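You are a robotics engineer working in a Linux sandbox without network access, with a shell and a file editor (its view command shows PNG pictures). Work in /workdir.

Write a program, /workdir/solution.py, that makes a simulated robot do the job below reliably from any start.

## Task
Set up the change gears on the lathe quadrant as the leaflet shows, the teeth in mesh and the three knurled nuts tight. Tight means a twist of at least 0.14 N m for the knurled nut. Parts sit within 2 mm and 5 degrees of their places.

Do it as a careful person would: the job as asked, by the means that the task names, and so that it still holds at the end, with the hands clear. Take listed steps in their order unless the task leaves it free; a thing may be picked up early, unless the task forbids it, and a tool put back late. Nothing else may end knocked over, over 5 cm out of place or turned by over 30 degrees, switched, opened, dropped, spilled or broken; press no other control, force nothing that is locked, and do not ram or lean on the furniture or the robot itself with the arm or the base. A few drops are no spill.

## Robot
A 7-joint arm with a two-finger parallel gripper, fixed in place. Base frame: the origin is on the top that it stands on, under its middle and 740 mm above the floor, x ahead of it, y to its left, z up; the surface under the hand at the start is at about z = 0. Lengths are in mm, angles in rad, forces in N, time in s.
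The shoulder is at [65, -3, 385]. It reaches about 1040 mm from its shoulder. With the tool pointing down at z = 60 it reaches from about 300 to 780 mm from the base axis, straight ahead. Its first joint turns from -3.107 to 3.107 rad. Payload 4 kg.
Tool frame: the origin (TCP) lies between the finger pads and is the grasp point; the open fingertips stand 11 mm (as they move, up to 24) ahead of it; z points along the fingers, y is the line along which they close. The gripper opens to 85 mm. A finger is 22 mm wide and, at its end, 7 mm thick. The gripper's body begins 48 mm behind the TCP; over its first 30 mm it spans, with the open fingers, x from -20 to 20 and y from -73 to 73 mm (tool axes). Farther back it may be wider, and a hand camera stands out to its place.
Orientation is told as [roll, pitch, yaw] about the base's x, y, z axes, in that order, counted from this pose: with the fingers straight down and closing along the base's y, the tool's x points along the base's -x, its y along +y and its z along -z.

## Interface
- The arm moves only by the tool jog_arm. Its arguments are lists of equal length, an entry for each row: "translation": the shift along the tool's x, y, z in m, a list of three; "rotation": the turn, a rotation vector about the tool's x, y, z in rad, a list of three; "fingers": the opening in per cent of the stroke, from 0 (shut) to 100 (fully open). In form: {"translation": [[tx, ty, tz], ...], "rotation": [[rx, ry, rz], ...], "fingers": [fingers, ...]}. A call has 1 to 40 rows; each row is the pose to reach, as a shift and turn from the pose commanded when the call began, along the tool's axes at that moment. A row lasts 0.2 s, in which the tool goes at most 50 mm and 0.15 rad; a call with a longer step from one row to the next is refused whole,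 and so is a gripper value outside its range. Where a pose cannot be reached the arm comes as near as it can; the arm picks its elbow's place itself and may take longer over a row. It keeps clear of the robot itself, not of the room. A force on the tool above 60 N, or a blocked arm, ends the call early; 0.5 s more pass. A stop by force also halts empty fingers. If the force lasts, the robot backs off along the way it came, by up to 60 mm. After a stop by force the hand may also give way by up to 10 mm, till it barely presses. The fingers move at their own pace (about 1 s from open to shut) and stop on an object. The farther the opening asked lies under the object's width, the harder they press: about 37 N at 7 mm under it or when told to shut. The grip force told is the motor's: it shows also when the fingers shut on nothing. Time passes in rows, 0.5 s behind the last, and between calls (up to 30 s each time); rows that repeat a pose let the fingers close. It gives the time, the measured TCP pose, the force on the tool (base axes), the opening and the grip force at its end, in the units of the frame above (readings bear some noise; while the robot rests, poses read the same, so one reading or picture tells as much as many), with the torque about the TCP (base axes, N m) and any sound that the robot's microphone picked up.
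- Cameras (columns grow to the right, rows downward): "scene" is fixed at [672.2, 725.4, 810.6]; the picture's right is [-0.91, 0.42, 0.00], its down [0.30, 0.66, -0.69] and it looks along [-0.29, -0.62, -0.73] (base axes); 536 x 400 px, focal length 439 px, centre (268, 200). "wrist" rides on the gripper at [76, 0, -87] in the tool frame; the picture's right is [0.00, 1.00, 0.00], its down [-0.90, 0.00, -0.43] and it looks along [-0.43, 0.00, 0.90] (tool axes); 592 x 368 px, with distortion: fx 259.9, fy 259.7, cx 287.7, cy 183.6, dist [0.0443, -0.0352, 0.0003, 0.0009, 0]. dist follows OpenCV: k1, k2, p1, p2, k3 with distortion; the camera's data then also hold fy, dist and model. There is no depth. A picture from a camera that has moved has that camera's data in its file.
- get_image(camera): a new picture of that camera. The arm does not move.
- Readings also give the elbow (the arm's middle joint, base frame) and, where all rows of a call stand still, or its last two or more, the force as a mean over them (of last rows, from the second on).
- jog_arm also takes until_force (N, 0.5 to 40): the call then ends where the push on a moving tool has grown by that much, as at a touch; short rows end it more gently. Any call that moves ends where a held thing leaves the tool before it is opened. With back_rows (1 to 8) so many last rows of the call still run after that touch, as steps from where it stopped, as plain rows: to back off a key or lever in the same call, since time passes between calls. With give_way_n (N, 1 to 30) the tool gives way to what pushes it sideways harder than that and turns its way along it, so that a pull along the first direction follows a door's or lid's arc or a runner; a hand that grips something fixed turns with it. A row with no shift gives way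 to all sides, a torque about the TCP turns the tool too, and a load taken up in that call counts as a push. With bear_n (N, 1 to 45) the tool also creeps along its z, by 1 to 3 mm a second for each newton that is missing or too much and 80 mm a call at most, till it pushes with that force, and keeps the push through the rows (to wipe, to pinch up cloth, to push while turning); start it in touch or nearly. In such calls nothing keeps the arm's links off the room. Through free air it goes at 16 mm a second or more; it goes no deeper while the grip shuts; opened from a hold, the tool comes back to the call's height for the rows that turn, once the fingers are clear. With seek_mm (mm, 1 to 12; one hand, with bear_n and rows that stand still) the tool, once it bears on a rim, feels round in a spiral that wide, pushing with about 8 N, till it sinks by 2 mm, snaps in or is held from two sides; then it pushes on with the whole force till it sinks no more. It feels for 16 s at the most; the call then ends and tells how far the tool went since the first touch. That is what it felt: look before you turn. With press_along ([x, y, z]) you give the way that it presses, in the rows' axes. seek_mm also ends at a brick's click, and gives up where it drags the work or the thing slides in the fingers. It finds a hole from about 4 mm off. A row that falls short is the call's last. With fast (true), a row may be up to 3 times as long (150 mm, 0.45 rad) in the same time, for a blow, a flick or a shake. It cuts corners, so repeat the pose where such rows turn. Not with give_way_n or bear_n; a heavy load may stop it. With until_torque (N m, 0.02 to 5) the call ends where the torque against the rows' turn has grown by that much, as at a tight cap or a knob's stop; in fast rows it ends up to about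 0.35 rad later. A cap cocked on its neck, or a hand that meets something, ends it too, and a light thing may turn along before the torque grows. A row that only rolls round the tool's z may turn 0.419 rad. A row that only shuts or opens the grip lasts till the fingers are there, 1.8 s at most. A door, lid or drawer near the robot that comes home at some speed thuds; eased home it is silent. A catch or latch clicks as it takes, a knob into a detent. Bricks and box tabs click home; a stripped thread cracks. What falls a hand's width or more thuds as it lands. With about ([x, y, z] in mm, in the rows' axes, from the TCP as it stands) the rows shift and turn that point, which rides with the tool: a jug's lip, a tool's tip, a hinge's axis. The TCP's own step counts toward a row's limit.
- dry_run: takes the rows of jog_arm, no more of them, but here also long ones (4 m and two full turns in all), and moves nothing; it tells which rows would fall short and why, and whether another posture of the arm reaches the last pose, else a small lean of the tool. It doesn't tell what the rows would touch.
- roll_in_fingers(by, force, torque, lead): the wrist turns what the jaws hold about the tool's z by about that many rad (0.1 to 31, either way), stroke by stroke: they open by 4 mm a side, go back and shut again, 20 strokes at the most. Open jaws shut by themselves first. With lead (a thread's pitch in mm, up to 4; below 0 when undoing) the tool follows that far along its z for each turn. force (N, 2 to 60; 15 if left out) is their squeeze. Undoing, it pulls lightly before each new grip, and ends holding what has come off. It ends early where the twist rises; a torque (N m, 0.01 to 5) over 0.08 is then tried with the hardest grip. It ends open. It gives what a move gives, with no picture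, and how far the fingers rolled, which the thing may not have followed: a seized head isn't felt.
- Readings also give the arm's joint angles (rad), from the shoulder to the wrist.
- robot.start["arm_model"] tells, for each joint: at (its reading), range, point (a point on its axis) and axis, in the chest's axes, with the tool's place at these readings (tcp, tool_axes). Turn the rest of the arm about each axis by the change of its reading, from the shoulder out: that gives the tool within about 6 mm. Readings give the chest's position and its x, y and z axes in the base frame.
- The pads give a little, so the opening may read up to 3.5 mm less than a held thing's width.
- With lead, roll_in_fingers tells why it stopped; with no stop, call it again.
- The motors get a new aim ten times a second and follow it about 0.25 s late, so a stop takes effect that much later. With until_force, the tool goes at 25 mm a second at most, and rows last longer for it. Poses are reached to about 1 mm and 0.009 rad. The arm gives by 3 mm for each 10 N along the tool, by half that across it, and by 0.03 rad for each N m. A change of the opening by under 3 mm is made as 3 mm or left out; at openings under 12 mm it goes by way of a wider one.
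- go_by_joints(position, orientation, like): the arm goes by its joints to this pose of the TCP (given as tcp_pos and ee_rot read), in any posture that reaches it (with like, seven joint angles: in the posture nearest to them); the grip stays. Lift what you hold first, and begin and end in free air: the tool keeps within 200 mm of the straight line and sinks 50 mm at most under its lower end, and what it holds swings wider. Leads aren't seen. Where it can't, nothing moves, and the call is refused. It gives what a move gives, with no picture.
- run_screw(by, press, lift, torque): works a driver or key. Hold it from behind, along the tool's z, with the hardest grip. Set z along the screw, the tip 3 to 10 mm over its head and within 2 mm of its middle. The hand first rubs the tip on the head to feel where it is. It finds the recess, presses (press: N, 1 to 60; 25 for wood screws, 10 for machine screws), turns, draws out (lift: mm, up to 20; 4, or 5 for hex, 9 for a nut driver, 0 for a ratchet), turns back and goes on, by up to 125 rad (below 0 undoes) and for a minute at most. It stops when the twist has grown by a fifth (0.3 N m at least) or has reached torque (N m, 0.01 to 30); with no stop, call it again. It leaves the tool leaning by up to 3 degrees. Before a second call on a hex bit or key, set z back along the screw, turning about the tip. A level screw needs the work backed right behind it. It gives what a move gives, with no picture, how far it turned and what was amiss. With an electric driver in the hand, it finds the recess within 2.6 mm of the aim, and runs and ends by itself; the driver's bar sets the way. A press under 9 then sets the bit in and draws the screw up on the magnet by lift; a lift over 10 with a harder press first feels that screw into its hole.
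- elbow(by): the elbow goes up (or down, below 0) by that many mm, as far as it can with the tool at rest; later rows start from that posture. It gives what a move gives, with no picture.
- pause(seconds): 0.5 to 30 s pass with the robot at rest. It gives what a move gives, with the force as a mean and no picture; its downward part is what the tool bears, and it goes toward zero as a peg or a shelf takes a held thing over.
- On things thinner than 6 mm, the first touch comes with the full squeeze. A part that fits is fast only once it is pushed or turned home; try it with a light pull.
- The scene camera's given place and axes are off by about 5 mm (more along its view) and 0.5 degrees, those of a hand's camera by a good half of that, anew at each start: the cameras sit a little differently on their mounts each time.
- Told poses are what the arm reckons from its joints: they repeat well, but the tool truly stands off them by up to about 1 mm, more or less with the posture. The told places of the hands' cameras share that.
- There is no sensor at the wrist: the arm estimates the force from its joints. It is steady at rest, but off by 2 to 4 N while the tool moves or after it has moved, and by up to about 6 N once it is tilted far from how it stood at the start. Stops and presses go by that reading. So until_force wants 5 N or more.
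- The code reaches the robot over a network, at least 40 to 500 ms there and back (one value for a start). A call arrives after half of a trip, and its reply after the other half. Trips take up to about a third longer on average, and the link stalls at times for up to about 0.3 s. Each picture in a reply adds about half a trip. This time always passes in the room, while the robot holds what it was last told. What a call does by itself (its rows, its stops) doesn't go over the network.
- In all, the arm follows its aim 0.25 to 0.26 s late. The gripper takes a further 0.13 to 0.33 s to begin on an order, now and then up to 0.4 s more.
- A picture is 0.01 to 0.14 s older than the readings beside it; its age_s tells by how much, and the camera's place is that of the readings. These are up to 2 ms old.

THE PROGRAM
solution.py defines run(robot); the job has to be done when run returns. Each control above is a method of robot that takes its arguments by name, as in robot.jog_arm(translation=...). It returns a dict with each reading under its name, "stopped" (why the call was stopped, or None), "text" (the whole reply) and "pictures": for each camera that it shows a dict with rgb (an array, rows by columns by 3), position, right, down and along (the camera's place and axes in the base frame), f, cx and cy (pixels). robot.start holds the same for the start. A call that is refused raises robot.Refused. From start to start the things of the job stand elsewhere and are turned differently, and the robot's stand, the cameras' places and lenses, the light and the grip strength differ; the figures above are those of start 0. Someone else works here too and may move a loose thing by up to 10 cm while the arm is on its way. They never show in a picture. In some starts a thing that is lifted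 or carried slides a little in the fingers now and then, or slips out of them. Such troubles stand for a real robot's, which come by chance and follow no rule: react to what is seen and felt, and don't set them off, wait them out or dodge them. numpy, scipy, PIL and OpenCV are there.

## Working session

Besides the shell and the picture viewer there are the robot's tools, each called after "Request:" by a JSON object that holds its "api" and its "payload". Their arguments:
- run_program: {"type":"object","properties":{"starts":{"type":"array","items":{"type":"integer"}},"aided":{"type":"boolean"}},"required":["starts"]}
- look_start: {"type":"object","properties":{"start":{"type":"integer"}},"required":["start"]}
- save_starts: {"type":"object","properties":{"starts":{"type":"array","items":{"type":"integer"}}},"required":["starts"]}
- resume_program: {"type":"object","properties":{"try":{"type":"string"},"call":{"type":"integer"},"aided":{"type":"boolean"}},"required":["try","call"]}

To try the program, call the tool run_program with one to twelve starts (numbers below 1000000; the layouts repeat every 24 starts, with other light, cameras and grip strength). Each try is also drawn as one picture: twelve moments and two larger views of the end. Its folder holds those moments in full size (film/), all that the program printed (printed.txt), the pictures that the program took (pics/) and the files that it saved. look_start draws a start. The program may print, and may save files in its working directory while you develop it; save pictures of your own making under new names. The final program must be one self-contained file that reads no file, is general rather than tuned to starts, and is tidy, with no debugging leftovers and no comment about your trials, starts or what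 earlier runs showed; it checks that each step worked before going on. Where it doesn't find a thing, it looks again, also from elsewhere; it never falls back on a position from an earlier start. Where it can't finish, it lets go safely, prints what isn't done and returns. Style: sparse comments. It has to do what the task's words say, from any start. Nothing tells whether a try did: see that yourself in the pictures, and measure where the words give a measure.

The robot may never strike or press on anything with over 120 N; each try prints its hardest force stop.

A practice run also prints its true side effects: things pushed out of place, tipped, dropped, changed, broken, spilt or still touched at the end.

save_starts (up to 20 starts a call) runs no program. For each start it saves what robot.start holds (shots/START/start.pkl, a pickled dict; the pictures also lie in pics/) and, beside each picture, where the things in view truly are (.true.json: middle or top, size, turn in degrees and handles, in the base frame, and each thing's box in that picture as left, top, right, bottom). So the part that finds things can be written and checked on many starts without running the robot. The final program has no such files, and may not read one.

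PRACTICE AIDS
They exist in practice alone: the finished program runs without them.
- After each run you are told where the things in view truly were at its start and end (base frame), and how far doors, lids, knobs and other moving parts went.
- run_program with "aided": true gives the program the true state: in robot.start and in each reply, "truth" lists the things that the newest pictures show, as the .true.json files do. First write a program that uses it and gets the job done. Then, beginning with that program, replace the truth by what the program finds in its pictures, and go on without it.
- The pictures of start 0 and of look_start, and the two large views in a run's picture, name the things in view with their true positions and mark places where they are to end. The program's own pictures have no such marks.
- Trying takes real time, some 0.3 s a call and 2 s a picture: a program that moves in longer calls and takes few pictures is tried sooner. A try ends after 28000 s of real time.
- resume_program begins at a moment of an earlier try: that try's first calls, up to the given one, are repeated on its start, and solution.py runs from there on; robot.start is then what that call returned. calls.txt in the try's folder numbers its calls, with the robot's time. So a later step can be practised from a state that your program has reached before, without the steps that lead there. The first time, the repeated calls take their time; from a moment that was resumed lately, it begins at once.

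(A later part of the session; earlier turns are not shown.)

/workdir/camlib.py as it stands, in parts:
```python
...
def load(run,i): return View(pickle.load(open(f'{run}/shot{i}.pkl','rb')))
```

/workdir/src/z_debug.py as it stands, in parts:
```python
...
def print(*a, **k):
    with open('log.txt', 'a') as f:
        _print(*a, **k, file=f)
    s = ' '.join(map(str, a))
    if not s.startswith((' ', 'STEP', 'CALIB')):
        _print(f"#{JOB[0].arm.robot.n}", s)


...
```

Request:
{"api": "run_program", "payload": {"starts": [48,49,50,53,55,58,59,61,62]}}

```text
start 48: the program ran to its end; ended at 1310 s after 369 calls; force stops 0; side effects: none; picture: runs/029_start48/film.png
truly, at the start (base frame, mm): keyed bush middle [305.0, -171.0, 14.0], turned 86.0 degrees; keyed bush middle [142.0, 66.0, 14.0], turned 84.0 degrees; keyed bush middle [292.0, 75.0, 14.0], turned 106.0 degrees; bright steel gear middle [538.0, 309.0, 6.0], turned 65.0 degrees; black iron gear middle [516.0, 110.0, 6.0], turned 140.0 degrees; yellow brass gear middle [650.0, 332.0, 6.0], turned 89.0 degrees; brown fiber gear middle [409.0, 303.0, 6.0], turned -96.0 degrees; red spacing collar middle [327.0, -29.0, 6.0], turned 177.0 degrees; knurled nut middle [589.0, 185.0, 8.0], turned 123.0 degrees; knurled nut middle [263.0, 177.0, 8.0], turned -133.0 degrees; knurled nut middle [333.0, 46.0, 8.0], turned 20.0 degrees; carbon vane middle [680.0, 483.0, 18.0], turned -135.0 degrees; carbon vane middle [706.0, 456.0, 18.0], turned -135.0 degrees; pump dowel middle [740.0, 422.0, 29.0], turned 135.0 degrees; carbon vane middle [713.0, 517.0, 18.0], turned -135.0 degrees; carbon vane middle [740.0, 490.0, 18.0], turned -135.0 degrees
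truly, at the end (base frame, mm): bright steel gear middle [463.0, 196.0, 36.0], turned 50.0 degrees; black iron gear middle [435.0, 152.0, 36.0], turned 45.0 degrees; yellow brass gear middle [434.0, 152.0, 48.0], turned 44.0 degrees; brown fiber gear middle [390.0, 129.0, 48.0], turned 46.0 degrees; red spacing collar middle [463.0, 196.0, 48.0], turned 52.0 degrees; knurled nut middle [391.0, 130.0, 63.0], turned 129.0 degrees; knurled nut middle [435.0, 152.0, 63.0], turned -155.0 degrees; knurled nut middle [463.0, 196.0, 63.0], turned 36.0 degrees; change gear leaflet middle [704.0, -6.0, 133.0], turned -144.0 degrees

start 49: the program ran to its end; ended at 1558 s after 475 calls; force stops 0; side effects: none; picture: runs/029_start49/film.png
truly, at the start (base frame, mm): keyed bush middle [326.0, 656.0, 14.0], turned 48.0 degrees; keyed bush middle [368.0, 777.0, 14.0], turned 112.0 degrees; keyed bush middle [358.0, 478.0, 14.0], turned 46.0 degrees; bright steel gear middle [123.0, 300.0, 6.0], turned 64.0 degrees; black iron gear middle [53.0, 444.0, 6.0], turned 22.0 degrees; yellow brass gear middle [324.0, 423.0, 6.0], turned -80.0 degrees; brown fiber gear middle [230.0, 642.0, 6.0], turned 42.0 degrees; red spacing collar middle [383.0, 633.0, 6.0], turned -77.0 degrees; red spacing collar middle [506.0, 602.0, 6.0], turned 66.0 degrees; knurled nut middle [146.0, 549.0, 8.0], turned 178.0 degrees; knurled nut middle [474.0, 724.0, 8.0], turned 91.0 degrees; knurled nut middle [447.0, 804.0, 8.0], turned -71.0 degrees; brass thumb nut middle [-92.0, 346.0, 11.0], turned -45.0 degrees; hex drive shaft middle [-67.0, 251.0, 53.0], turned 45.0 degrees; pump dowel middle [-33.0, 285.0, 29.0], turned -45.0 degrees; brass thumb nut middle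 [-159.0, 279.0, 11.0], turned -45.0 degrees
truly, at the end (base frame, mm): bright steel gear middle [243.0, 511.0, 36.0], turned 47.0 degrees; black iron gear middle [272.0, 555.0, 36.0], turned 46.0 degrees; yellow brass gear middle [272.0, 555.0, 48.0], turned 44.0 degrees; brown fiber gear middle [316.0, 577.0, 48.0], turned 53.0 degrees; red spacing collar middle [243.0, 511.0, 48.0], turned 46.0 degrees; knurled nut middle [243.0, 511.0, 63.0], turned 167.0 degrees; knurled nut middle [272.0, 555.0, 63.0], turned 102.0 degrees; knurled nut middle [316.0, 578.0, 63.0], turned -80.0 degrees; change gear leaflet middle [105.0, 790.0, 133.0], turned 45.0 degrees; brass thumb nut middle [-92.0, 346.0, 11.0], turned -45.0 degrees; hex drive shaft middle [-67.0, 251.0, 53.0], turned 45.0 degrees; vane holder middle [-39.0, 223.0, 7.0], turned 45.0 degrees
the keyed bush isn't in the fingers; trying again
the knurled nut doesn't go onto its stud; trying again

start 50: the program ran to its end; ended at 1296 s after 325 calls; force stops 0; side effects: none; picture: runs/029_start50/film.png
truly, at the start (base frame, mm): keyed bush middle [649.0, 410.0, 14.0], turned 40.0 degrees; keyed bush middle [361.0, 130.0, 14.0], turned -46.0 degrees; keyed bush middle [435.0, 324.0, 14.0], turned 155.0 degrees; bright steel gear middle [231.0, 317.0, 6.0], turned -159.0 degrees; black iron gear middle [567.0, 112.0, 6.0], turned -47.0 degrees; yellow brass gear middle [219.0, 230.0, 6.0], turned 20.0 degrees; brown fiber gear middle [420.0, 36.0, 6.0], turned 159.0 degrees; red spacing collar middle [562.0, 265.0, 6.0], turned -110.0 degrees; red spacing collar middle [561.0, 401.0, 6.0], turned -45.0 degrees; knurled nut middle [620.0, 299.0, 8.0], turned -79.0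 degrees; knurled nut middle [475.0, 410.0, 8.0], turned -13.0 degrees; knurled nut middle [688.0, 231.0, 8.0], turned -37.0 degrees; change gear leaflet middle [427.0, 571.0, 133.0], turned 0.0 degrees
truly, at the end (base frame, mm): bright steel gear middle [384.0, 239.0, 36.0], turned 3.0 degrees; black iron gear middle [435.0, 250.0, 36.0], turned 0.0 degrees; yellow brass gear middle [435.0, 250.0, 48.0], turned 2.0 degrees; brown fiber gear middle [482.0, 235.0, 48.0], turned 5.0 degrees; red spacing collar middle [384.0, 239.0, 48.0], turned 0.0 degrees; knurled nut middle [435.0, 250.0, 63.0], turned -74.0 degrees; knurled nut middle [384.0, 239.0, 63.0], turned -20.0 degrees; knurled nut middle [482.0, 235.0, 63.0], turned -31.0 degrees; pump dowel middle [28.0, 275.0, 29.0], turned -90.0 degrees; change gear leaflet middle [427.0, 571.0, 133.0], turned 0.0 degrees; hex drive shaft middle [-20.0, 275.0, 53.0], turned 0.0 degrees; vane holder middle [-20.0, 235.0, 7.0], turned 0.0 degrees

start 53: the program ran to its end; ended at 1407 s after 404 calls; force stops 0; side effects: none; picture: runs/029_start53/film.png
truly, at the start (base frame, mm): keyed bush middle [824.0, 281.0, 14.0], turned 105.0 degrees; keyed bush middle [616.0, 343.0, 14.0], turned -64.0 degrees; keyed bush middle [449.0, 132.0, 14.0], turned 0.0 degrees; bright steel gear middle [393.0, 366.0, 6.0], turned -17.0 degrees; black iron gear middle [415.0, 228.0, 6.0], turned 77.0 degrees; yellow brass gear middle [197.0, 97.0, 6.0], turned -144.0 degrees; brown fiber gear middle [254.0, 190.0, 6.0], turned 69.0 degrees; red spacing collar middle [700.0, 277.0, 6.0], turned -51.0 degrees; red spacing collar middle [801.0, 123.0, 6.0], turned -38.0 degrees; knurled nut middle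 [526.0, 351.0, 8.0], turned -30.0 degrees; knurled nut middle [525.0, 113.0, 8.0], turned 161.0 degrees; knurled nut middle [710.0, 123.0, 8.0], turned 160.0 degrees; change gear leaflet middle [429.0, 546.0, 133.0], turned 3.0 degrees; pump dowel middle [128.0, 275.0, 29.0], turned -90.0 degrees; hex drive shaft middle [80.0, 275.0, 53.0], turned 0.0 degrees; brass thumb nut middle [130.0, 360.0, 11.0], turned -90.0 degrees
truly, at the end (base frame, mm): bright steel gear middle [483.0, 239.0, 36.0], turned 4.0 degrees; black iron gear middle [535.0, 250.0, 36.0], turned 0.0 degrees; yellow brass gear middle [535.0, 250.0, 48.0], turned -1.0 degrees; brown fiber gear middle [582.0, 235.0, 48.0], turned -5.0 degrees; red spacing collar middle [484.0, 239.0, 48.0], turned 4.0 degrees; knurled nut middle [484.0, 239.0, 63.0], turned -38.0 degrees; knurled nut middle [535.0, 250.0, 63.0], turned 173.0 degrees; knurled nut middle [582.0, 235.0, 63.0], turned 173.0 degrees; change gear leaflet middle [429.0, 546.0, 133.0], turned 3.0 degrees; hex drive shaft middle [80.0, 275.0, 53.0], turned 0.0 degrees; vane holder middle [80.0, 235.0, 7.0], turned 0.0 degrees
the keyed bush isn't in the fingers; trying again

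start 55: the program ran to its end; ended at 1509 s after 391 calls; force stops 0; side effects: none; picture: runs/029_start55/film.png
truly, at the start (base frame, mm): keyed bush middle [717.0, 55.0, 14.0], turned -8.0 degrees; keyed bush middle [842.0, 337.0, 14.0], turned 78.0 degrees; keyed bush middle [715.0, 134.0, 14.0], turned 119.0 degrees; bright steel gear middle [349.0, 246.0, 6.0], turned 74.0 degrees; black iron gear middle [466.0, 347.0, 6.0], turned -44.0 degrees; yellow brass gear middle [271.0, 238.0, 6.0], turned 178.0 degrees; brown fiber gear middle [550.0, 160.0, 6.0], turned -54.0 degrees; red spacing collar middle [772.0, 88.0, 6.0], turned 146.0 degrees; red spacing collar middle [746.0, 203.0, 6.0], turned -130.0 degrees; knurled nut middle [671.0, 371.0, 8.0], turned 138.0 degrees; knurled nut middle [691.0, 231.0, 8.0], turned -47.0 degrees; knurled nut middle [826.0, 382.0, 8.0], turned -8.0 degrees; carbon vane middle [128.0, 189.0, 18.0], turned 0.0 degrees; carbon vane middle [128.0, 227.0, 18.0], turned 0.0 degrees; pump dowel middle [128.0, 275.0, 29.0], turned -90.0 degrees; hex drive shaft middle [80.0, 275.0, 53.0], turned 0.0 degrees
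truly, at the end (base frame, mm): bright steel gear middle [484.0, 239.0, 36.0], turned 2.0 degrees; black iron gear middle [535.0, 250.0, 36.0], turned 1.0 degrees; yellow brass gear middle [535.0, 250.0, 48.0], turned 0.0 degrees; brown fiber gear middle [582.0, 235.0, 48.0], turned -7.0 degrees; red spacing collar middle [484.0, 239.0, 48.0], turned 1.0 degrees; knurled nut middle [535.0, 250.0, 63.0], turned 135.0 degrees; knurled nut middle [484.0, 239.0, 63.0], turned -42.0 degrees; knurled nut middle [582.0, 235.0, 63.0], turned -14.0 degrees; change gear leaflet middle [460.0, 548.0, 133.0], turned 8.0 degrees; carbon vane middle [128.0, 189.0, 18.0], turned 0.0 degrees; carbon vane middle [128.0, 227.0, 18.0], turned 0.0 degrees; hex drive shaft middle [80.0, 275.0, 53.0], turned 0.0 degrees; carbon vane middle [80.0, 189.0, 18.0], turned 0.0 degrees; carbon vane middle [80.0, 227.0, 18.0], turned 0.0 degrees; vane holder middle [80.0, 235.0, 7.0], turned 0.0 degrees
the bright steel gear isn't in the fingers; trying again
the knurled nut isn't in the fingers; trying again

start 58: the program ran to its end; ended at 1361 s after 366 calls; force stops 0; side effects: none; picture: runs/029_start58/film.png
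truly, at the start (base frame, mm): keyed bush middle [531.0, 113.0, 14.0], turned 159.0 degrees; keyed bush middle [436.0, 389.0, 14.0], turned 125.0 degrees; keyed bush middle [670.0, 121.0, 14.0], turned 13.0 degrees; bright steel gear middle [278.0, 214.0, 6.0], turned 167.0 degrees; black iron gear middle [376.0, 180.0, 6.0], turned 57.0 degrees; yellow brass gear middle [584.0, 348.0, 6.0], turned -36.0 degrees; brown fiber gear middle [689.0, 311.0, 6.0], turned 104.0 degrees; red spacing collar middle [835.0, 262.0, 6.0], turned -66.0 degrees; red spacing collar middle [745.0, 405.0, 6.0], turned 3.0 degrees; knurled nut middle [760.0, 241.0, 8.0], turned 12.0 degrees; knurled nut middle [608.0, 87.0, 8.0], turned 141.0 degrees; knurled nut middle [757.0, 180.0, 8.0], turned 144.0 degrees; brass thumb nut middle [130.0, 360.0, 11.0], turned -90.0 degrees; pump dowel middle [128.0, 275.0, 29.0], turned -90.0 degrees; hex drive shaft middle [80.0, 275.0, 53.0], turned 0.0 degrees; change gear leaflet middle [469.0, 552.0, 133.0], turned 2.0 degrees
truly, at the end (base frame, mm): bright steel gear middle [483.0, 239.0, 36.0], turned 2.0 degrees; black iron gear middle [535.0, 250.0, 36.0], turned 1.0 degrees; yellow brass gear middle [535.0, 250.0, 48.0], turned -1.0 degrees; brown fiber gear middle [582.0, 235.0, 48.0], turned -5.0 degrees; red spacing collar middle [484.0, 239.0, 48.0], turned 1.0 degrees; knurled nut middle [535.0, 250.0, 63.0], turned 21.0 degrees; knurled nut middle [484.0, 239.0, 63.0], turned 161.0 degrees; knurled nut middle [582.0, 235.0, 63.0], turned 155.0 degrees; change gear leaflet middle [469.0, 552.0, 133.0], turned 2.0 degrees; brass thumb nut middle [130.0, 360.0, 11.0], turned -90.0 degrees; hex drive shaft middle [80.0, 275.0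, 53.0], turned 0.0 degrees; vane holder middle [80.0, 235.0, 7.0], turned 0.0 degrees

start 59: the program ran to its end; ended at 1419 s after 363 calls; force stops 0; side effects: none; picture: runs/029_start59/film.png
truly, at the start (base frame, mm): keyed bush middle [698.0, 325.0, 14.0], turned 138.0 degrees; keyed bush middle [780.0, 383.0, 14.0], turned -26.0 degrees; keyed bush middle [521.0, 134.0, 14.0], turned 79.0 degrees; bright steel gear middle [471.0, 334.0, 6.0], turned -62.0 degrees; black iron gear middle [326.0, 316.0, 6.0], turned 78.0 degrees; yellow brass gear middle [329.0, 403.0, 6.0], turned 84.0 degrees; brown fiber gear middle [454.0, 127.0, 6.0], turned 173.0 degrees; red spacing collar middle [719.0, 231.0, 6.0], turned 61.0 degrees; red spacing collar middle [614.0, 124.0, 6.0], turned -65.0 degrees; knurled nut middle [385.0, 387.0, 8.0], turned 101.0 degrees; knurled nut middle [828.0, 47.0, 8.0], turned -169.0 degrees; knurled nut middle [849.0, 363.0, 8.0], turned 133.0 degrees
truly, at the end (base frame, mm): bright steel gear middle [483.0, 239.0, 36.0], turned 5.0 degrees; black iron gear middle [534.0, 250.0, 36.0], turned 0.0 degrees; yellow brass gear middle [535.0, 250.0, 48.0], turned -2.0 degrees; brown fiber gear middle [582.0, 235.0, 48.0], turned -4.0 degrees; red spacing collar middle [484.0, 239.0, 48.0], turned 6.0 degrees; knurled nut middle [484.0, 239.0, 63.0], turned 81.0 degrees; knurled nut middle [582.0, 235.0, 63.0], turned -154.0 degrees; knurled nut middle [535.0, 250.0, 63.0], turned 136.0 degrees; change gear leaflet middle [558.0, 555.0, 133.0], turned -3.0 degrees; pump dowel middle [128.0, 275.0, 29.0], turned -90.0 degrees; hex drive shaft middle [80.0, 275.0, 53.0], turned 0.0 degrees; vane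 holder middle [80.0, 235.0, 7.0], turned 0.0 degrees

start 61: the program ran to its end; ended at 1582 s after 400 calls; force stops 0; side effects: none; picture: runs/029_start61/film.png
truly, at the start (base frame, mm): keyed bush middle [209.0, 422.0, 14.0], turned -151.0 degrees; keyed bush middle [529.0, 301.0, 14.0], turned 60.0 degrees; keyed bush middle [158.0, 293.0, 14.0], turned -164.0 degrees; bright steel gear middle [558.0, 413.0, 6.0], turned -167.0 degrees; black iron gear middle [668.0, 378.0, 6.0], turned -123.0 degrees; yellow brass gear middle [432.0, 236.0, 6.0], turned -145.0 degrees; brown fiber gear middle [344.0, 390.0, 6.0], turned -164.0 degrees; red spacing collar middle [177.0, 210.0, 6.0], turned 69.0 degrees; red spacing collar middle [68.0, 278.0, 6.0], turned -95.0 degrees; knurled nut middle [598.0, 281.0, 8.0], turned 161.0 degrees; knurled nut middle [544.0, 241.0, 8.0], turned 38.0 degrees; knurled nut middle [320.0, 224.0, 8.0], turned 83.0 degrees; change gear leaflet middle [446.0, 37.0, 133.0], turned 179.0 degrees
truly, at the end (base frame, mm): bright steel gear middle [466.0, 311.0, 36.0], turned 4.0 degrees; black iron gear middle [415.0, 300.0, 36.0], turned 0.0 degrees; yellow brass gear middle [415.0, 300.0, 48.0], turned 4.0 degrees; brown fiber gear middle [368.0, 316.0, 48.0], turned -3.0 degrees; red spacing collar middle [466.0, 311.0, 48.0], turned 7.0 degrees; knurled nut middle [368.0, 315.0, 63.0], turned 179.0 degrees; knurled nut middle [415.0, 300.0, 63.0], turned 51.0 degrees; knurled nut middle [466.0, 311.0, 63.0], turned 74.0 degrees; change gear leaflet middle [446.0, 37.0, 133.0], turned 179.0 degrees
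the red spacing collar isn't in the fingers; trying again
the red spacing collar isn't in the fingers; trying again

start 62: the program ran to its end; ended at 1427 s after 394 calls; force stops 0; side effects: none; picture: runs/029_start62/film.png
truly, at the start (base frame, mm): keyed bush middle [494.0, 556.0, 14.0], turned 0.0 degrees; keyed bush middle [381.0, 700.0, 14.0], turned -2.0 degrees; keyed bush middle [426.0, 798.0, 14.0], turned 54.0 degrees; bright steel gear middle [132.0, 613.0, 6.0], turned -84.0 degrees; black iron gear middle [109.0, 378.0, 6.0], turned 173.0 degrees; yellow brass gear middle [341.0, 403.0, 6.0], turned -19.0 degrees; brown fiber gear middle [244.0, 663.0, 6.0], turned -111.0 degrees; red spacing collar middle [381.0, 550.0, 6.0], turned 26.0 degrees; red spacing collar middle [419.0, 448.0, 6.0], turned -168.0 degrees; knurled nut middle [370.0, 615.0, 8.0], turned 57.0 degrees; knurled nut middle [521.0, 694.0, 8.0], turned 116.0 degrees; knurled nut middle [575.0, 669.0, 8.0], turned -159.0 degrees; carbon vane middle [27.0, 224.0, 18.0], turned 45.0 degrees; carbon vane middle [1.0, 251.0, 18.0], turned 45.0 degrees
truly, at the end (base frame, mm): bright steel gear middle [243.0, 511.0, 36.0], turned 43.0 degrees; black iron gear middle [272.0, 555.0, 36.0], turned 49.0 degrees; yellow brass gear middle [272.0, 555.0, 48.0], turned 49.0 degrees; brown fiber gear middle [316.0, 578.0, 48.0], turned 49.0 degrees; red spacing collar middle [243.0, 512.0, 48.0], turned 43.0 degrees; knurled nut middle [243.0, 511.0, 63.0], turned 64.0 degrees; knurled nut middle [272.0, 555.0, 63.0], turned 134.0 degrees; knurled nut middle [316.0, 578.0, 63.0], turned -146.0 degrees; change gear leaflet middle [75.0, 784.0, 133.0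], turned 44.0 degrees; carbon vane middle [27.0, 224.0, 18.0], turned 45.0 degrees; carbon vane middle [1.0, 251.0, 18.0], turned 45.0 degrees; pump dowel middle [-33.0, 285.0, 29.0], turned -45.0 degrees; hex drive shaft middle [-67.0, 251.0, 53.0], turned 45.0 degrees; vane holder middle [-39.0, 223.0, 7.0], turned 45.0 degrees
```

```bash
cd /workdir && python3 - <<'E'
import json,glob
for l in (0,1,3,7,8,9,11,12,14):
    seen=set()
    for s in (l,l+24):
        for f in glob.glob(f'shots/{s}/pics/*.true.json'):
            d=json.load(open(f))
            for t in (d if isinstance(d,list) else d.get('things',d)):
                if 'change gear leaflet' in t['name']: seen.add((tuple(t['centre'][:2]),t['yaw']))
    print(l,seen)
E
```

```text
0 set()
1 {((105.0, 790.0), 45.0)}
3 {((-14.0, 727.0), 47.0)}
7 {((460.0, 548.0), 8.0)}
8 {((564.0, 558.0), 2.0)}
9 {((477.0, 544.0), 0.0)}
11 {((558.0, 555.0), -3.0)}
12 {((553.0, 556.0), 1.0)}
14 {((75.0, 784.0), 44.0)}
```

Request:
{"api": "run_program", "payload": {"starts": [63,64,65,66,67,68,69,70,71]}}

```text
start 63: the program ran to its end; ended at 1340 s after 364 calls; force stops 0; side effects: none; picture: runs/030_start63/film.png
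truly, at the start (base frame, mm): keyed bush middle [594.0, 98.0, 14.0], turned 1.0 degrees; keyed bush middle [691.0, 318.0, 14.0], turned 37.0 degrees; keyed bush middle [754.0, 119.0, 14.0], turned -160.0 degrees; bright steel gear middle [439.0, 273.0, 6.0], turned 3.0 degrees; black iron gear middle [382.0, 101.0, 6.0], turned -5.0 degrees; yellow brass gear middle [701.0, 218.0, 6.0], turned -163.0 degrees; brown fiber gear middle [268.0, 285.0, 6.0], turned -146.0 degrees; red spacing collar middle [930.0, 301.0, 6.0], turned 94.0 degrees; red spacing collar middle [649.0, 391.0, 6.0], turned -166.0 degrees; knurled nut middle [532.0, 150.0, 8.0], turned -136.0 degrees; knurled nut middle [529.0, 336.0, 8.0], turned -53.0 degrees; knurled nut middle [793.0, 247.0, 8.0], turned -21.0 degrees; pump dowel middle [178.0, 275.0, 29.0], turned -90.0 degrees; hex drive shaft middle [130.0, 275.0, 53.0], turned 0.0 degrees; vane holder middle [130.0, 235.0, 7.0], turned 0.0 degrees; brass thumb nut middle [180.0, 360.0, 11.0], turned -90.0 degrees
truly, at the end (base frame, mm): bright steel gear middle [534.0, 239.0, 36.0], turned 2.0 degrees; black iron gear middle [585.0, 250.0, 36.0], turned 1.0 degrees; yellow brass gear middle [585.0, 250.0, 48.0], turned 0.0 degrees; brown fiber gear middle [632.0, 235.0, 48.0], turned -7.0 degrees; red spacing collar middle [534.0, 239.0, 48.0], turned 3.0 degrees; knurled nut middle [534.0, 239.0, 63.0], turned -120.0 degrees; knurled nut middle [585.0, 250.0, 63.0], turned -63.0 degrees; knurled nut middle [632.0, 235.0, 63.0], turned -17.0 degrees; pump dowel middle [178.0, 275.0, 29.0], turned -90.0 degrees; change gear leaflet middle [693.0, 549.0, 133.0], turned 8.0 degrees; brass thumb nut middle [180.0, 360.0, 11.0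], turned -90.0 degrees; hex drive shaft middle [130.0, 275.0, 53.0], turned 0.0 degrees; vane holder middle [130.0, 235.0, 7.0], turned 0.0 degrees

start 64: the program ran to its end; ended at 1400 s after 375 calls; force stops 0; side effects: none; picture: runs/030_start64/film.png
truly, at the start (base frame, mm): keyed bush middle [672.0, 353.0, 14.0], turned -100.0 degrees; keyed bush middle [861.0, 266.0, 14.0], turned -44.0 degrees; keyed bush middle [967.0, 247.0, 14.0], turned -63.0 degrees; bright steel gear middle [497.0, 388.0, 6.0], turned -112.0 degrees; black iron gear middle [393.0, 114.0, 6.0], turned 137.0 degrees; yellow brass gear middle [493.0, 127.0, 6.0], turned -167.0 degrees; brown fiber gear middle [359.0, 344.0, 6.0], turned 8.0 degrees; red spacing collar middle [738.0, 179.0, 6.0], turned 173.0 degrees; red spacing collar middle [652.0, 119.0, 6.0], turned 49.0 degrees; knurled nut middle [598.0, 386.0, 8.0], turned 141.0 degrees; knurled nut middle [687.0, 50.0, 8.0], turned -66.0 degrees; knurled nut middle [717.0, 260.0, 8.0], turned 40.0 degrees; change gear leaflet middle [528.0, 581.0, 133.0], turned 0.0 degrees; pump dowel middle [178.0, 275.0, 29.0], turned -90.0 degrees; brass thumb nut middle [180.0, 360.0, 11.0], turned -90.0 degrees; hex drive shaft middle [130.0, 275.0, 53.0], turned 0.0 degrees
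truly, at the end (base frame, mm): bright steel gear middle [534.0, 239.0, 36.0], turned 2.0 degrees; black iron gear middle [585.0, 250.0, 36.0], turned 1.0 degrees; yellow brass gear middle [585.0, 250.0, 48.0], turned 1.0 degrees; brown fiber gear middle [632.0, 235.0, 48.0], turned 6.0 degrees; red spacing collar middle [534.0, 239.0, 48.0], turned 0.0 degrees; knurled nut middle [534.0, 239.0, 63.0], turned 132.0 degrees; knurled nut middle [632.0, 235.0, 63.0], turned -49.0 degrees; knurled nut middle [585.0, 250.0, 63.0], turned 50.0 degrees; change gear leaflet middle [528.0, 581.0, 133.0], turned 0.0 degrees; vane holder middle [130.0, 235.0, 7.0], turned 0.0 degrees
the black iron gear isn't in the fingers; trying again

start 65: the program ran to its end; ended at 1508 s after 356 calls; force stops 0; side effects: none; picture: runs/030_start65/film.png
truly, at the start (base frame, mm): keyed bush middle [622.0, -180.0, 14.0], turned 33.0 degrees; keyed bush middle [645.0, -121.0, 14.0], turned 69.0 degrees; keyed bush middle [687.0, -161.0, 14.0], turned 176.0 degrees; bright steel gear middle [343.0, 207.0, 6.0], turned 104.0 degrees; black iron gear middle [296.0, -127.0, 6.0], turned -148.0 degrees; yellow brass gear middle [373.0, 11.0, 6.0], turned -49.0 degrees; brown fiber gear middle [467.0, 75.0, 6.0], turned 53.0 degrees; red spacing collar middle [523.0, -94.0, 6.0], turned -93.0 degrees; red spacing collar middle [458.0, -417.0, 6.0], turned -111.0 degrees; knurled nut middle [738.0, -222.0, 8.0], turned 142.0 degrees; knurled nut middle [385.0, -69.0, 8.0], turned 121.0 degrees; knurled nut middle [527.0, 25.0, 8.0], turned 120.0 degrees
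truly, at the end (base frame, mm): bright steel gear middle [440.0, -102.0, 36.0], turned -39.0 degrees; black iron gear middle [484.0, -131.0, 36.0], turned -47.0 degrees; yellow brass gear middle [484.0, -131.0, 48.0], turned -45.0 degrees; brown fiber gear middle [506.0, -175.0, 48.0], turned -52.0 degrees; red spacing collar middle [440.0, -102.0, 48.0], turned -38.0 degrees; knurled nut middle [507.0, -175.0, 63.0], turned 142.0 degrees; knurled nut middle [440.0, -102.0, 63.0], turned 118.0 degrees; knurled nut middle [484.0, -131.0, 63.0], turned 84.0 degrees; change gear leaflet middle [630.0, 160.0, 133.0], turned -41.0 degrees

start 66: the program ran to its end; ended at 1453 s after 369 calls; force stops 0; side effects: none; picture: runs/030_start66/film.png
truly, at the start (base frame, mm): keyed bush middle [243.0, -166.0, 14.0], turned 22.0 degrees; keyed bush middle [523.0, 63.0, 14.0], turned -172.0 degrees; keyed bush middle [412.0, 203.0, 14.0], turned 22.0 degrees; bright steel gear middle [674.0, 155.0, 6.0], turned 153.0 degrees; black iron gear middle [427.0, -81.0, 6.0], turned 47.0 degrees; yellow brass gear middle [479.0, 316.0, 6.0], turned 13.0 degrees; brown fiber gear middle [569.0, 210.0, 6.0], turned -34.0 degrees; red spacing collar middle [349.0, -264.0, 6.0], turned 56.0 degrees; red spacing collar middle [147.0, -37.0, 6.0], turned 76.0 degrees; knurled nut middle [339.0, -75.0, 8.0], turned -50.0 degrees; knurled nut middle [204.0, -95.0, 8.0], turned -152.0 degrees; knurled nut middle [503.0, -42.0, 8.0], turned 79.0 degrees; change gear leaflet middle [666.0, -115.0, 133.0], turned -128.0 degrees
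truly, at the end (base frame, mm): bright steel gear middle [463.0, 125.0, 36.0], turned 48.0 degrees; black iron gear middle [434.0, 81.0, 36.0], turned 44.0 degrees; yellow brass gear middle [434.0, 81.0, 48.0], turned 45.0 degrees; brown fiber gear middle [391.0, 59.0, 48.0], turned 46.0 degrees; red spacing collar middle [464.0, 126.0, 48.0], turned 48.0 degrees; knurled nut middle [435.0, 81.0, 63.0], turned -23.0 degrees; knurled nut middle [391.0, 59.0, 63.0], turned -109.0 degrees; knurled nut middle [463.0, 125.0, 63.0], turned 102.0 degrees; change gear leaflet middle [666.0, -115.0, 133.0], turned -128.0 degrees

start 67: the program ran to its end; ended at 1575 s after 387 calls; force stops 0; side effects: none; picture: runs/030_start67/film.png
truly, at the start (base frame, mm): keyed bush middle [77.0, 456.0, 14.0], turned -55.0 degrees; keyed bush middle [157.0, 440.0, 14.0], turned -151.0 degrees; keyed bush middle [402.0, 420.0, 14.0], turned -116.0 degrees; bright steel gear middle [101.0, 384.0, 6.0], turned 148.0 degrees; black iron gear middle [363.0, 291.0, 6.0], turned 177.0 degrees; yellow brass gear middle [-53.0, 404.0, 6.0], turned -119.0 degrees; brown fiber gear middle [236.0, 396.0, 6.0], turned 53.0 degrees; red spacing collar middle [305.0, 619.0, 6.0], turned -90.0 degrees; red spacing collar middle [279.0, 458.0, 6.0], turned 79.0 degrees; knurled nut middle [400.0, 642.0, 8.0], turned -125.0 degrees; knurled nut middle [388.0, 492.0, 8.0], turned -132.0 degrees; knurled nut middle [191.0, 554.0, 8.0], turned 1.0 degrees
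truly, at the end (base frame, mm): bright steel gear middle [208.0, 476.0, 36.0], turned 47.0 degrees; black iron gear middle [237.0, 520.0, 36.0], turned 46.0 degrees; yellow brass gear middle [237.0, 520.0, 48.0], turned 46.0 degrees; brown fiber gear middle [281.0, 542.0, 48.0], turned 38.0 degrees; red spacing collar middle [208.0, 476.0, 48.0], turned 47.0 degrees; knurled nut middle [281.0, 542.0, 63.0], turned -123.0 degrees; knurled nut middle [208.0, 476.0, 63.0], turned -110.0 degrees; knurled nut middle [237.0, 520.0, 63.0], turned -54.0 degrees; change gear leaflet middle [-24.0, 690.0, 133.0], turned 40.0 degrees; pump dowel middle [-69.0, 250.0, 29.0], turned -45.0 degrees; hex drive shaft middle [-103.0, 216.0, 53.0], turned 45.0 degrees; vane holder middle [-74.0, 187.0, 7.0], turned 45.0 degrees

start 68: the program ran to its end; ended at 1562 s after 426 calls; force stops 0; side effects: none; picture: runs/030_start68/film.png
truly, at the start (base frame, mm): keyed bush middle [363.0, 355.0, 14.0], turned -173.0 degrees; keyed bush middle [658.0, 238.0, 14.0], turned 34.0 degrees; keyed bush middle [631.0, 412.0, 14.0], turned -116.0 degrees; bright steel gear middle [384.0, 145.0, 6.0], turned -151.0 degrees; black iron gear middle [498.0, 143.0, 6.0], turned 80.0 degrees; yellow brass gear middle [260.0, 152.0, 6.0], turned 143.0 degrees; brown fiber gear middle [545.0, 317.0, 6.0], turned 83.0 degrees; red spacing collar middle [433.0, 366.0, 6.0], turned 177.0 degrees; red spacing collar middle [798.0, 201.0, 6.0], turned -101.0 degrees; knurled nut middle [894.0, 254.0, 8.0], turned -142.0 degrees; knurled nut middle [734.0, 47.0, 8.0], turned 103.0 degrees; knurled nut middle [744.0, 242.0, 8.0], turned -166.0 degrees
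truly, at the end (base frame, mm): bright steel gear middle [483.0, 239.0, 36.0], turned 2.0 degrees; black iron gear middle [535.0, 250.0, 36.0], turned 0.0 degrees; yellow brass gear middle [535.0, 250.0, 48.0], turned -1.0 degrees; brown fiber gear middle [582.0, 235.0, 48.0], turned 8.0 degrees; red spacing collar middle [484.0, 239.0, 48.0], turned 4.0 degrees; knurled nut middle [582.0, 235.0, 63.0], turned -134.0 degrees; knurled nut middle [535.0, 250.0, 63.0], turned 134.0 degrees; knurled nut middle [484.0, 239.0, 63.0], turned -151.0 degrees; pump dowel middle [128.0, 275.0, 29.0], turned -90.0 degrees; change gear leaflet middle [531.0, 576.0, 133.0], turned -2.0 degrees; hex drive shaft middle [80.0, 275.0, 53.0], turned 0.0 degrees; vane holder middle [80.0, 235.0, 7.0], turned 0.0 degrees
the bright steel gear isn't in the fingers; trying again
the knurled nut isn't in the fingers; trying again

start 69: the program ran to its end; ended at 1372 s after 375 calls; force stops 0; side effects: none; picture: runs/030_start69/film.png
truly, at the start (base frame, mm): keyed bush middle [364.0, 202.0, 14.0], turned 103.0 degrees; keyed bush middle [145.0, 276.0, 14.0], turned 48.0 degrees; keyed bush middle [194.0, -5.0, 14.0], turned -100.0 degrees; bright steel gear middle [223.0, 596.0, 6.0], turned -92.0 degrees; black iron gear middle [154.0, 457.0, 6.0], turned 54.0 degrees; yellow brass gear middle [270.0, 482.0, 6.0], turned -111.0 degrees; brown fiber gear middle [342.0, 570.0, 6.0], turned -169.0 degrees; red spacing collar middle [320.0, 30.0, 6.0], turned -101.0 degrees; red spacing collar middle [296.0, 253.0, 6.0], turned 148.0 degrees; knurled nut middle [356.0, 377.0, 8.0], turned 120.0 degrees; knurled nut middle [396.0, 492.0, 8.0], turned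 -95.0 degrees; knurled nut middle [296.0, 108.0, 8.0], turned -143.0 degrees; pump dowel middle [275.0, 772.0, 29.0], turned 180.0 degrees; carbon vane middle [227.0, 772.0, 18.0], turned -90.0 degrees; carbon vane middle [189.0, 772.0, 18.0], turned -90.0 degrees; change gear leaflet middle [553.0, 261.0, 133.0], turned -92.0 degrees
truly, at the end (base frame, mm): bright steel gear middle [239.0, 416.0, 36.0], turned 95.0 degrees; black iron gear middle [250.0, 365.0, 36.0], turned 89.0 degrees; yellow brass gear middle [250.0, 364.0, 48.0], turned 92.0 degrees; brown fiber gear middle [235.0, 318.0, 48.0], turned 89.0 degrees; red spacing collar middle [239.0, 416.0, 48.0], turned 95.0 degrees; knurled nut middle [239.0, 416.0, 63.0], turned 139.0 degrees; knurled nut middle [250.0, 365.0, 63.0], turned -88.0 degrees; knurled nut middle [235.0, 318.0, 63.0], turned -106.0 degrees; change gear leaflet middle [553.0, 261.0, 133.0], turned -92.0 degrees

start 70: the program ran to its end; ended at 1310 s after 348 calls; force stops 0; side effects: none; picture: runs/030_start70/film.png
truly, at the start (base frame, mm): keyed bush middle [581.0, 210.0, 14.0], turned -60.0 degrees; keyed bush middle [314.0, 357.0, 14.0], turned 93.0 degrees; keyed bush middle [693.0, 429.0, 14.0], turned -156.0 degrees; bright steel gear middle [257.0, 244.0, 6.0], turned 10.0 degrees; black iron gear middle [408.0, 73.0, 6.0], turned 31.0 degrees; yellow brass gear middle [309.0, 114.0, 6.0], turned 56.0 degrees; brown fiber gear middle [522.0, 377.0, 6.0], turned 45.0 degrees; red spacing collar middle [775.0, 137.0, 6.0], turned -72.0 degrees; red spacing collar middle [636.0, 227.0, 6.0], turned 44.0 degrees; knurled nut middle [623.0, 402.0, 8.0], turned -57.0 degrees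; knurled nut middle [689.0, 127.0, 8.0], turned -161.0 degrees; knurled nut middle [481.0, 52.0, 8.0], turned 84.0 degrees; change gear leaflet middle [412.0, 554.0, 133.0], turned 2.0 degrees
truly, at the end (base frame, mm): bright steel gear middle [383.0, 239.0, 36.0], turned 4.0 degrees; black iron gear middle [435.0, 250.0, 36.0], turned -1.0 degrees; yellow brass gear middle [435.0, 250.0, 48.0], turned 0.0 degrees; brown fiber gear middle [482.0, 235.0, 48.0], turned 8.0 degrees; red spacing collar middle [384.0, 239.0, 48.0], turned 5.0 degrees; knurled nut middle [435.0, 250.0, 63.0], turned -58.0 degrees; knurled nut middle [482.0, 235.0, 63.0], turned -144.0 degrees; knurled nut middle [384.0, 239.0, 63.0], turned 109.0 degrees; change gear leaflet middle [412.0, 554.0, 133.0], turned 2.0 degrees; vane holder middle [-20.0, 235.0, 7.0], turned 0.0 degrees

start 71: the program ran to its end; ended at 1402 s after 365 calls; force stops 0; side effects: none; picture: runs/030_start71/film.png
truly, at the start (base frame, mm): keyed bush middle [404.0, 203.0, 14.0], turned -101.0 degrees; keyed bush middle [742.0, 94.0, 14.0], turned 108.0 degrees; keyed bush middle [794.0, 286.0, 14.0], turned 157.0 degrees; bright steel gear middle [338.0, 294.0, 6.0], turned 33.0 degrees; black iron gear middle [603.0, 134.0, 6.0], turned 55.0 degrees; yellow brass gear middle [515.0, 364.0, 6.0], turned 139.0 degrees; brown fiber gear middle [386.0, 20.0, 6.0], turned -79.0 degrees; red spacing collar middle [523.0, 156.0, 6.0], turned -30.0 degrees; red spacing collar middle [683.0, 347.0, 6.0], turned -96.0 degrees; knurled nut middle [883.0, 202.0, 8.0], turned -130.0 degrees; knurled nut middle [681.0, 268.0, 8.0], turned 6.0 degrees; knurled nut middle [608.0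, 310.0, 8.0], turned -134.0 degrees; change gear leaflet middle [594.0, 570.0, 133.0], turned 2.0 degrees; brass thumb nut middle [130.0, 360.0, 11.0], turned -90.0 degrees; hex drive shaft middle [80.0, 275.0, 53.0], turned 0.0 degrees
truly, at the end (base frame, mm): bright steel gear middle [483.0, 239.0, 36.0], turned 3.0 degrees; black iron gear middle [535.0, 250.0, 36.0], turned 1.0 degrees; yellow brass gear middle [535.0, 250.0, 48.0], turned 0.0 degrees; brown fiber gear middle [582.0, 234.0, 48.0], turned 7.0 degrees; red spacing collar middle [484.0, 239.0, 48.0], turned 3.0 degrees; knurled nut middle [582.0, 235.0, 63.0], turned -119.0 degrees; knurled nut middle [535.0, 250.0, 63.0], turned 10.0 degrees; knurled nut middle [484.0, 239.0, 63.0], turned -174.0 degrees; change gear leaflet middle [594.0, 570.0, 133.0], turned 2.0 degrees; hex drive shaft middle [80.0, 275.0, 53.0], turned 0.0 degrees; vane holder middle [80.0, 235.0, 7.0], turned 0.0 degrees
```

```bash
cd /workdir && md5sum solution.py runs/030_start71/solution.py runs/028_start57/solution.py && cat runs/02[89]_*/printed.txt runs/030_*/printed.txt | sort | uniq -c && grep -l "isn't in the fingers" runs/02[89]_*/printed.txt runs/030_*/printed.txt | wc -l && grep -n "print(\|#" solution.py | grep -v -- "-----" | cut -c1-150; python3 - <<'E'
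import numpy as np
# start: quadrant yaw, then end yaws of steel, black, brass, brown
D={57:(0,4,0,-2,-6),51:(45,48,45,44,40),52:(0,3,0,-2,-4),54:(-45,-41,-46,-46,-37),56:(0,3,0,0,8),60:(0,3,0,-3,9),
48:(225,50,45,44,46),49:(45,47,46,44,53),50:(0,3,0,2,5),53:(0,4,0,-1,-5),55:(0,2,1,0,-7),58:(0,2,1,-1,-5),59:(0,5,0,-2,-4),
61:(180,4,0,4,-3),62:(45,43,49,49,49),63:(0,2,1,0,-7),64:(0,2,1,1,6),65:(-45,-39,-47,-45,-52),66:(225,48,44,45,46),
67:(45,47,46,46,38),68:(0,2,0,-1,8),69:(270,95,89,92,89),70:(0,4,-1,0,8),71:(0,3,1,0,7)}
l1=np.degrees(np.arctan2(-0.9-10.05,-51.05-0.1)); l2=np.degrees(np.arctan2(-5.25-10.05,47.15-0.1))
w=lambda a:(a+180)%360-180
print('tooth-to-gap offset in mm along the pitch circle')
for s,(q,st,bl,br,bn) in D.items():
    a=w(28*(bl-q-l1)+24*(st-q-l1-180)-180); b=w(22*(br-q-l2)+27*(bn-q-l2-180)-180)
    print(s,round(np.radians(a),1),round(np.radians(b),1),end=' | ')
E
```

```text
83d656a1b8c831a560cca85fb6d464fd  solution.py
83d656a1b8c831a560cca85fb6d464fd  runs/030_start71/solution.py
83d656a1b8c831a560cca85fb6d464fd  runs/028_start57/solution.py
      1 the black iron gear isn't in the fingers; trying again
      2 the bright steel gear isn't in the fingers; trying again
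      2 the brown fiber gear isn't in the fingers; trying again
      3 the keyed bush isn't in the fingers; trying again
      1 the knurled nut doesn't go onto its stud; trying again
      3 the knurled nut isn't in the fingers; trying again
      2 the red spacing collar isn't in the fingers; trying again
8
24:# The quadrant's frame: origin under the middle of its plate, the label towards -y.
33:# Another job's things stand on the bench beyond these x, up to these heights.
35:# Where the camera stands to inspect the quadrant: how far aside, how high, and the hand's possible leans.
1434:                # A key that isn't seen from here is on the far side.
1670:                print(f"{setback}; trying again")
1711:        print(f"Stopped: {trouble}. Not fitted: {', '.join(missing)}.")
tooth-to-gap offset in mm along the pitch circle
57 0.1 -0.8 | 51 -0.3 0.1 | 52 -0.3 0.2 | 54 -0.4 -0.1 | 56 -0.3 0.3 | 60 -0.3 -0.4 | 48 0.6 -0.2 | 49 -0.2 -0.1 | 50 -0.3 -0.3 | 53 0.1 0.1 | 55 -0.2 -0.5 | 58 -0.2 0.1 | 59 0.6 0.2 | 61 0.1 -0.2 | 62 -0.4 -0.0 | 63 -0.2 -0.5 | 64 -0.2 -0.2 | 65 -0.0 -0.5 | 66 -0.8 0.2 | 67 -0.2 -0.1 | 68 -0.7 -0.1 | 69 0.1 -0.0 | 70 -0.4 0.3 | 71 0.2 -0.1 | 
```

View /workdir/runs/030_start68/film.png

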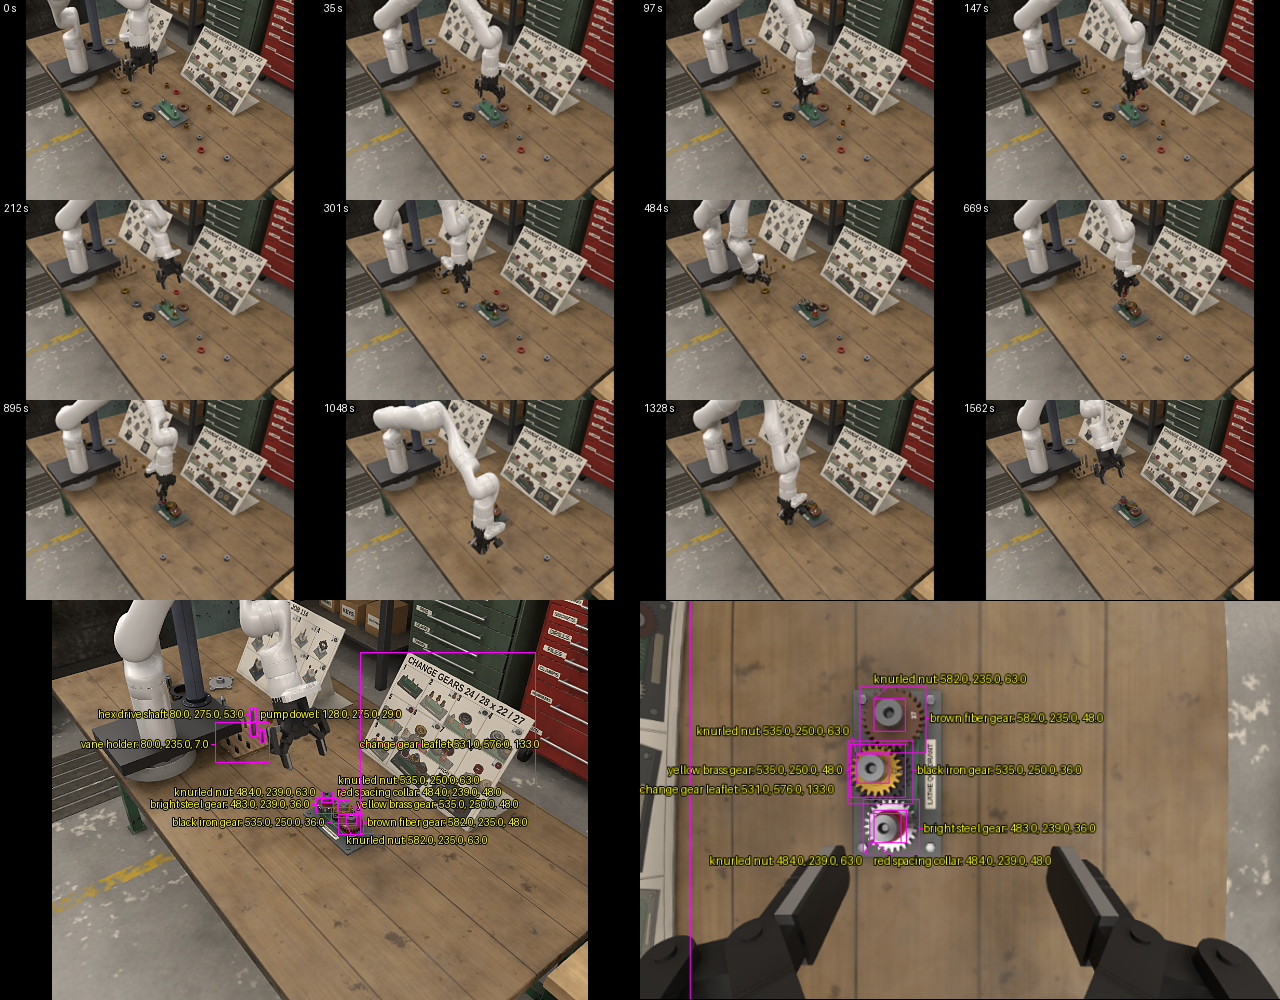

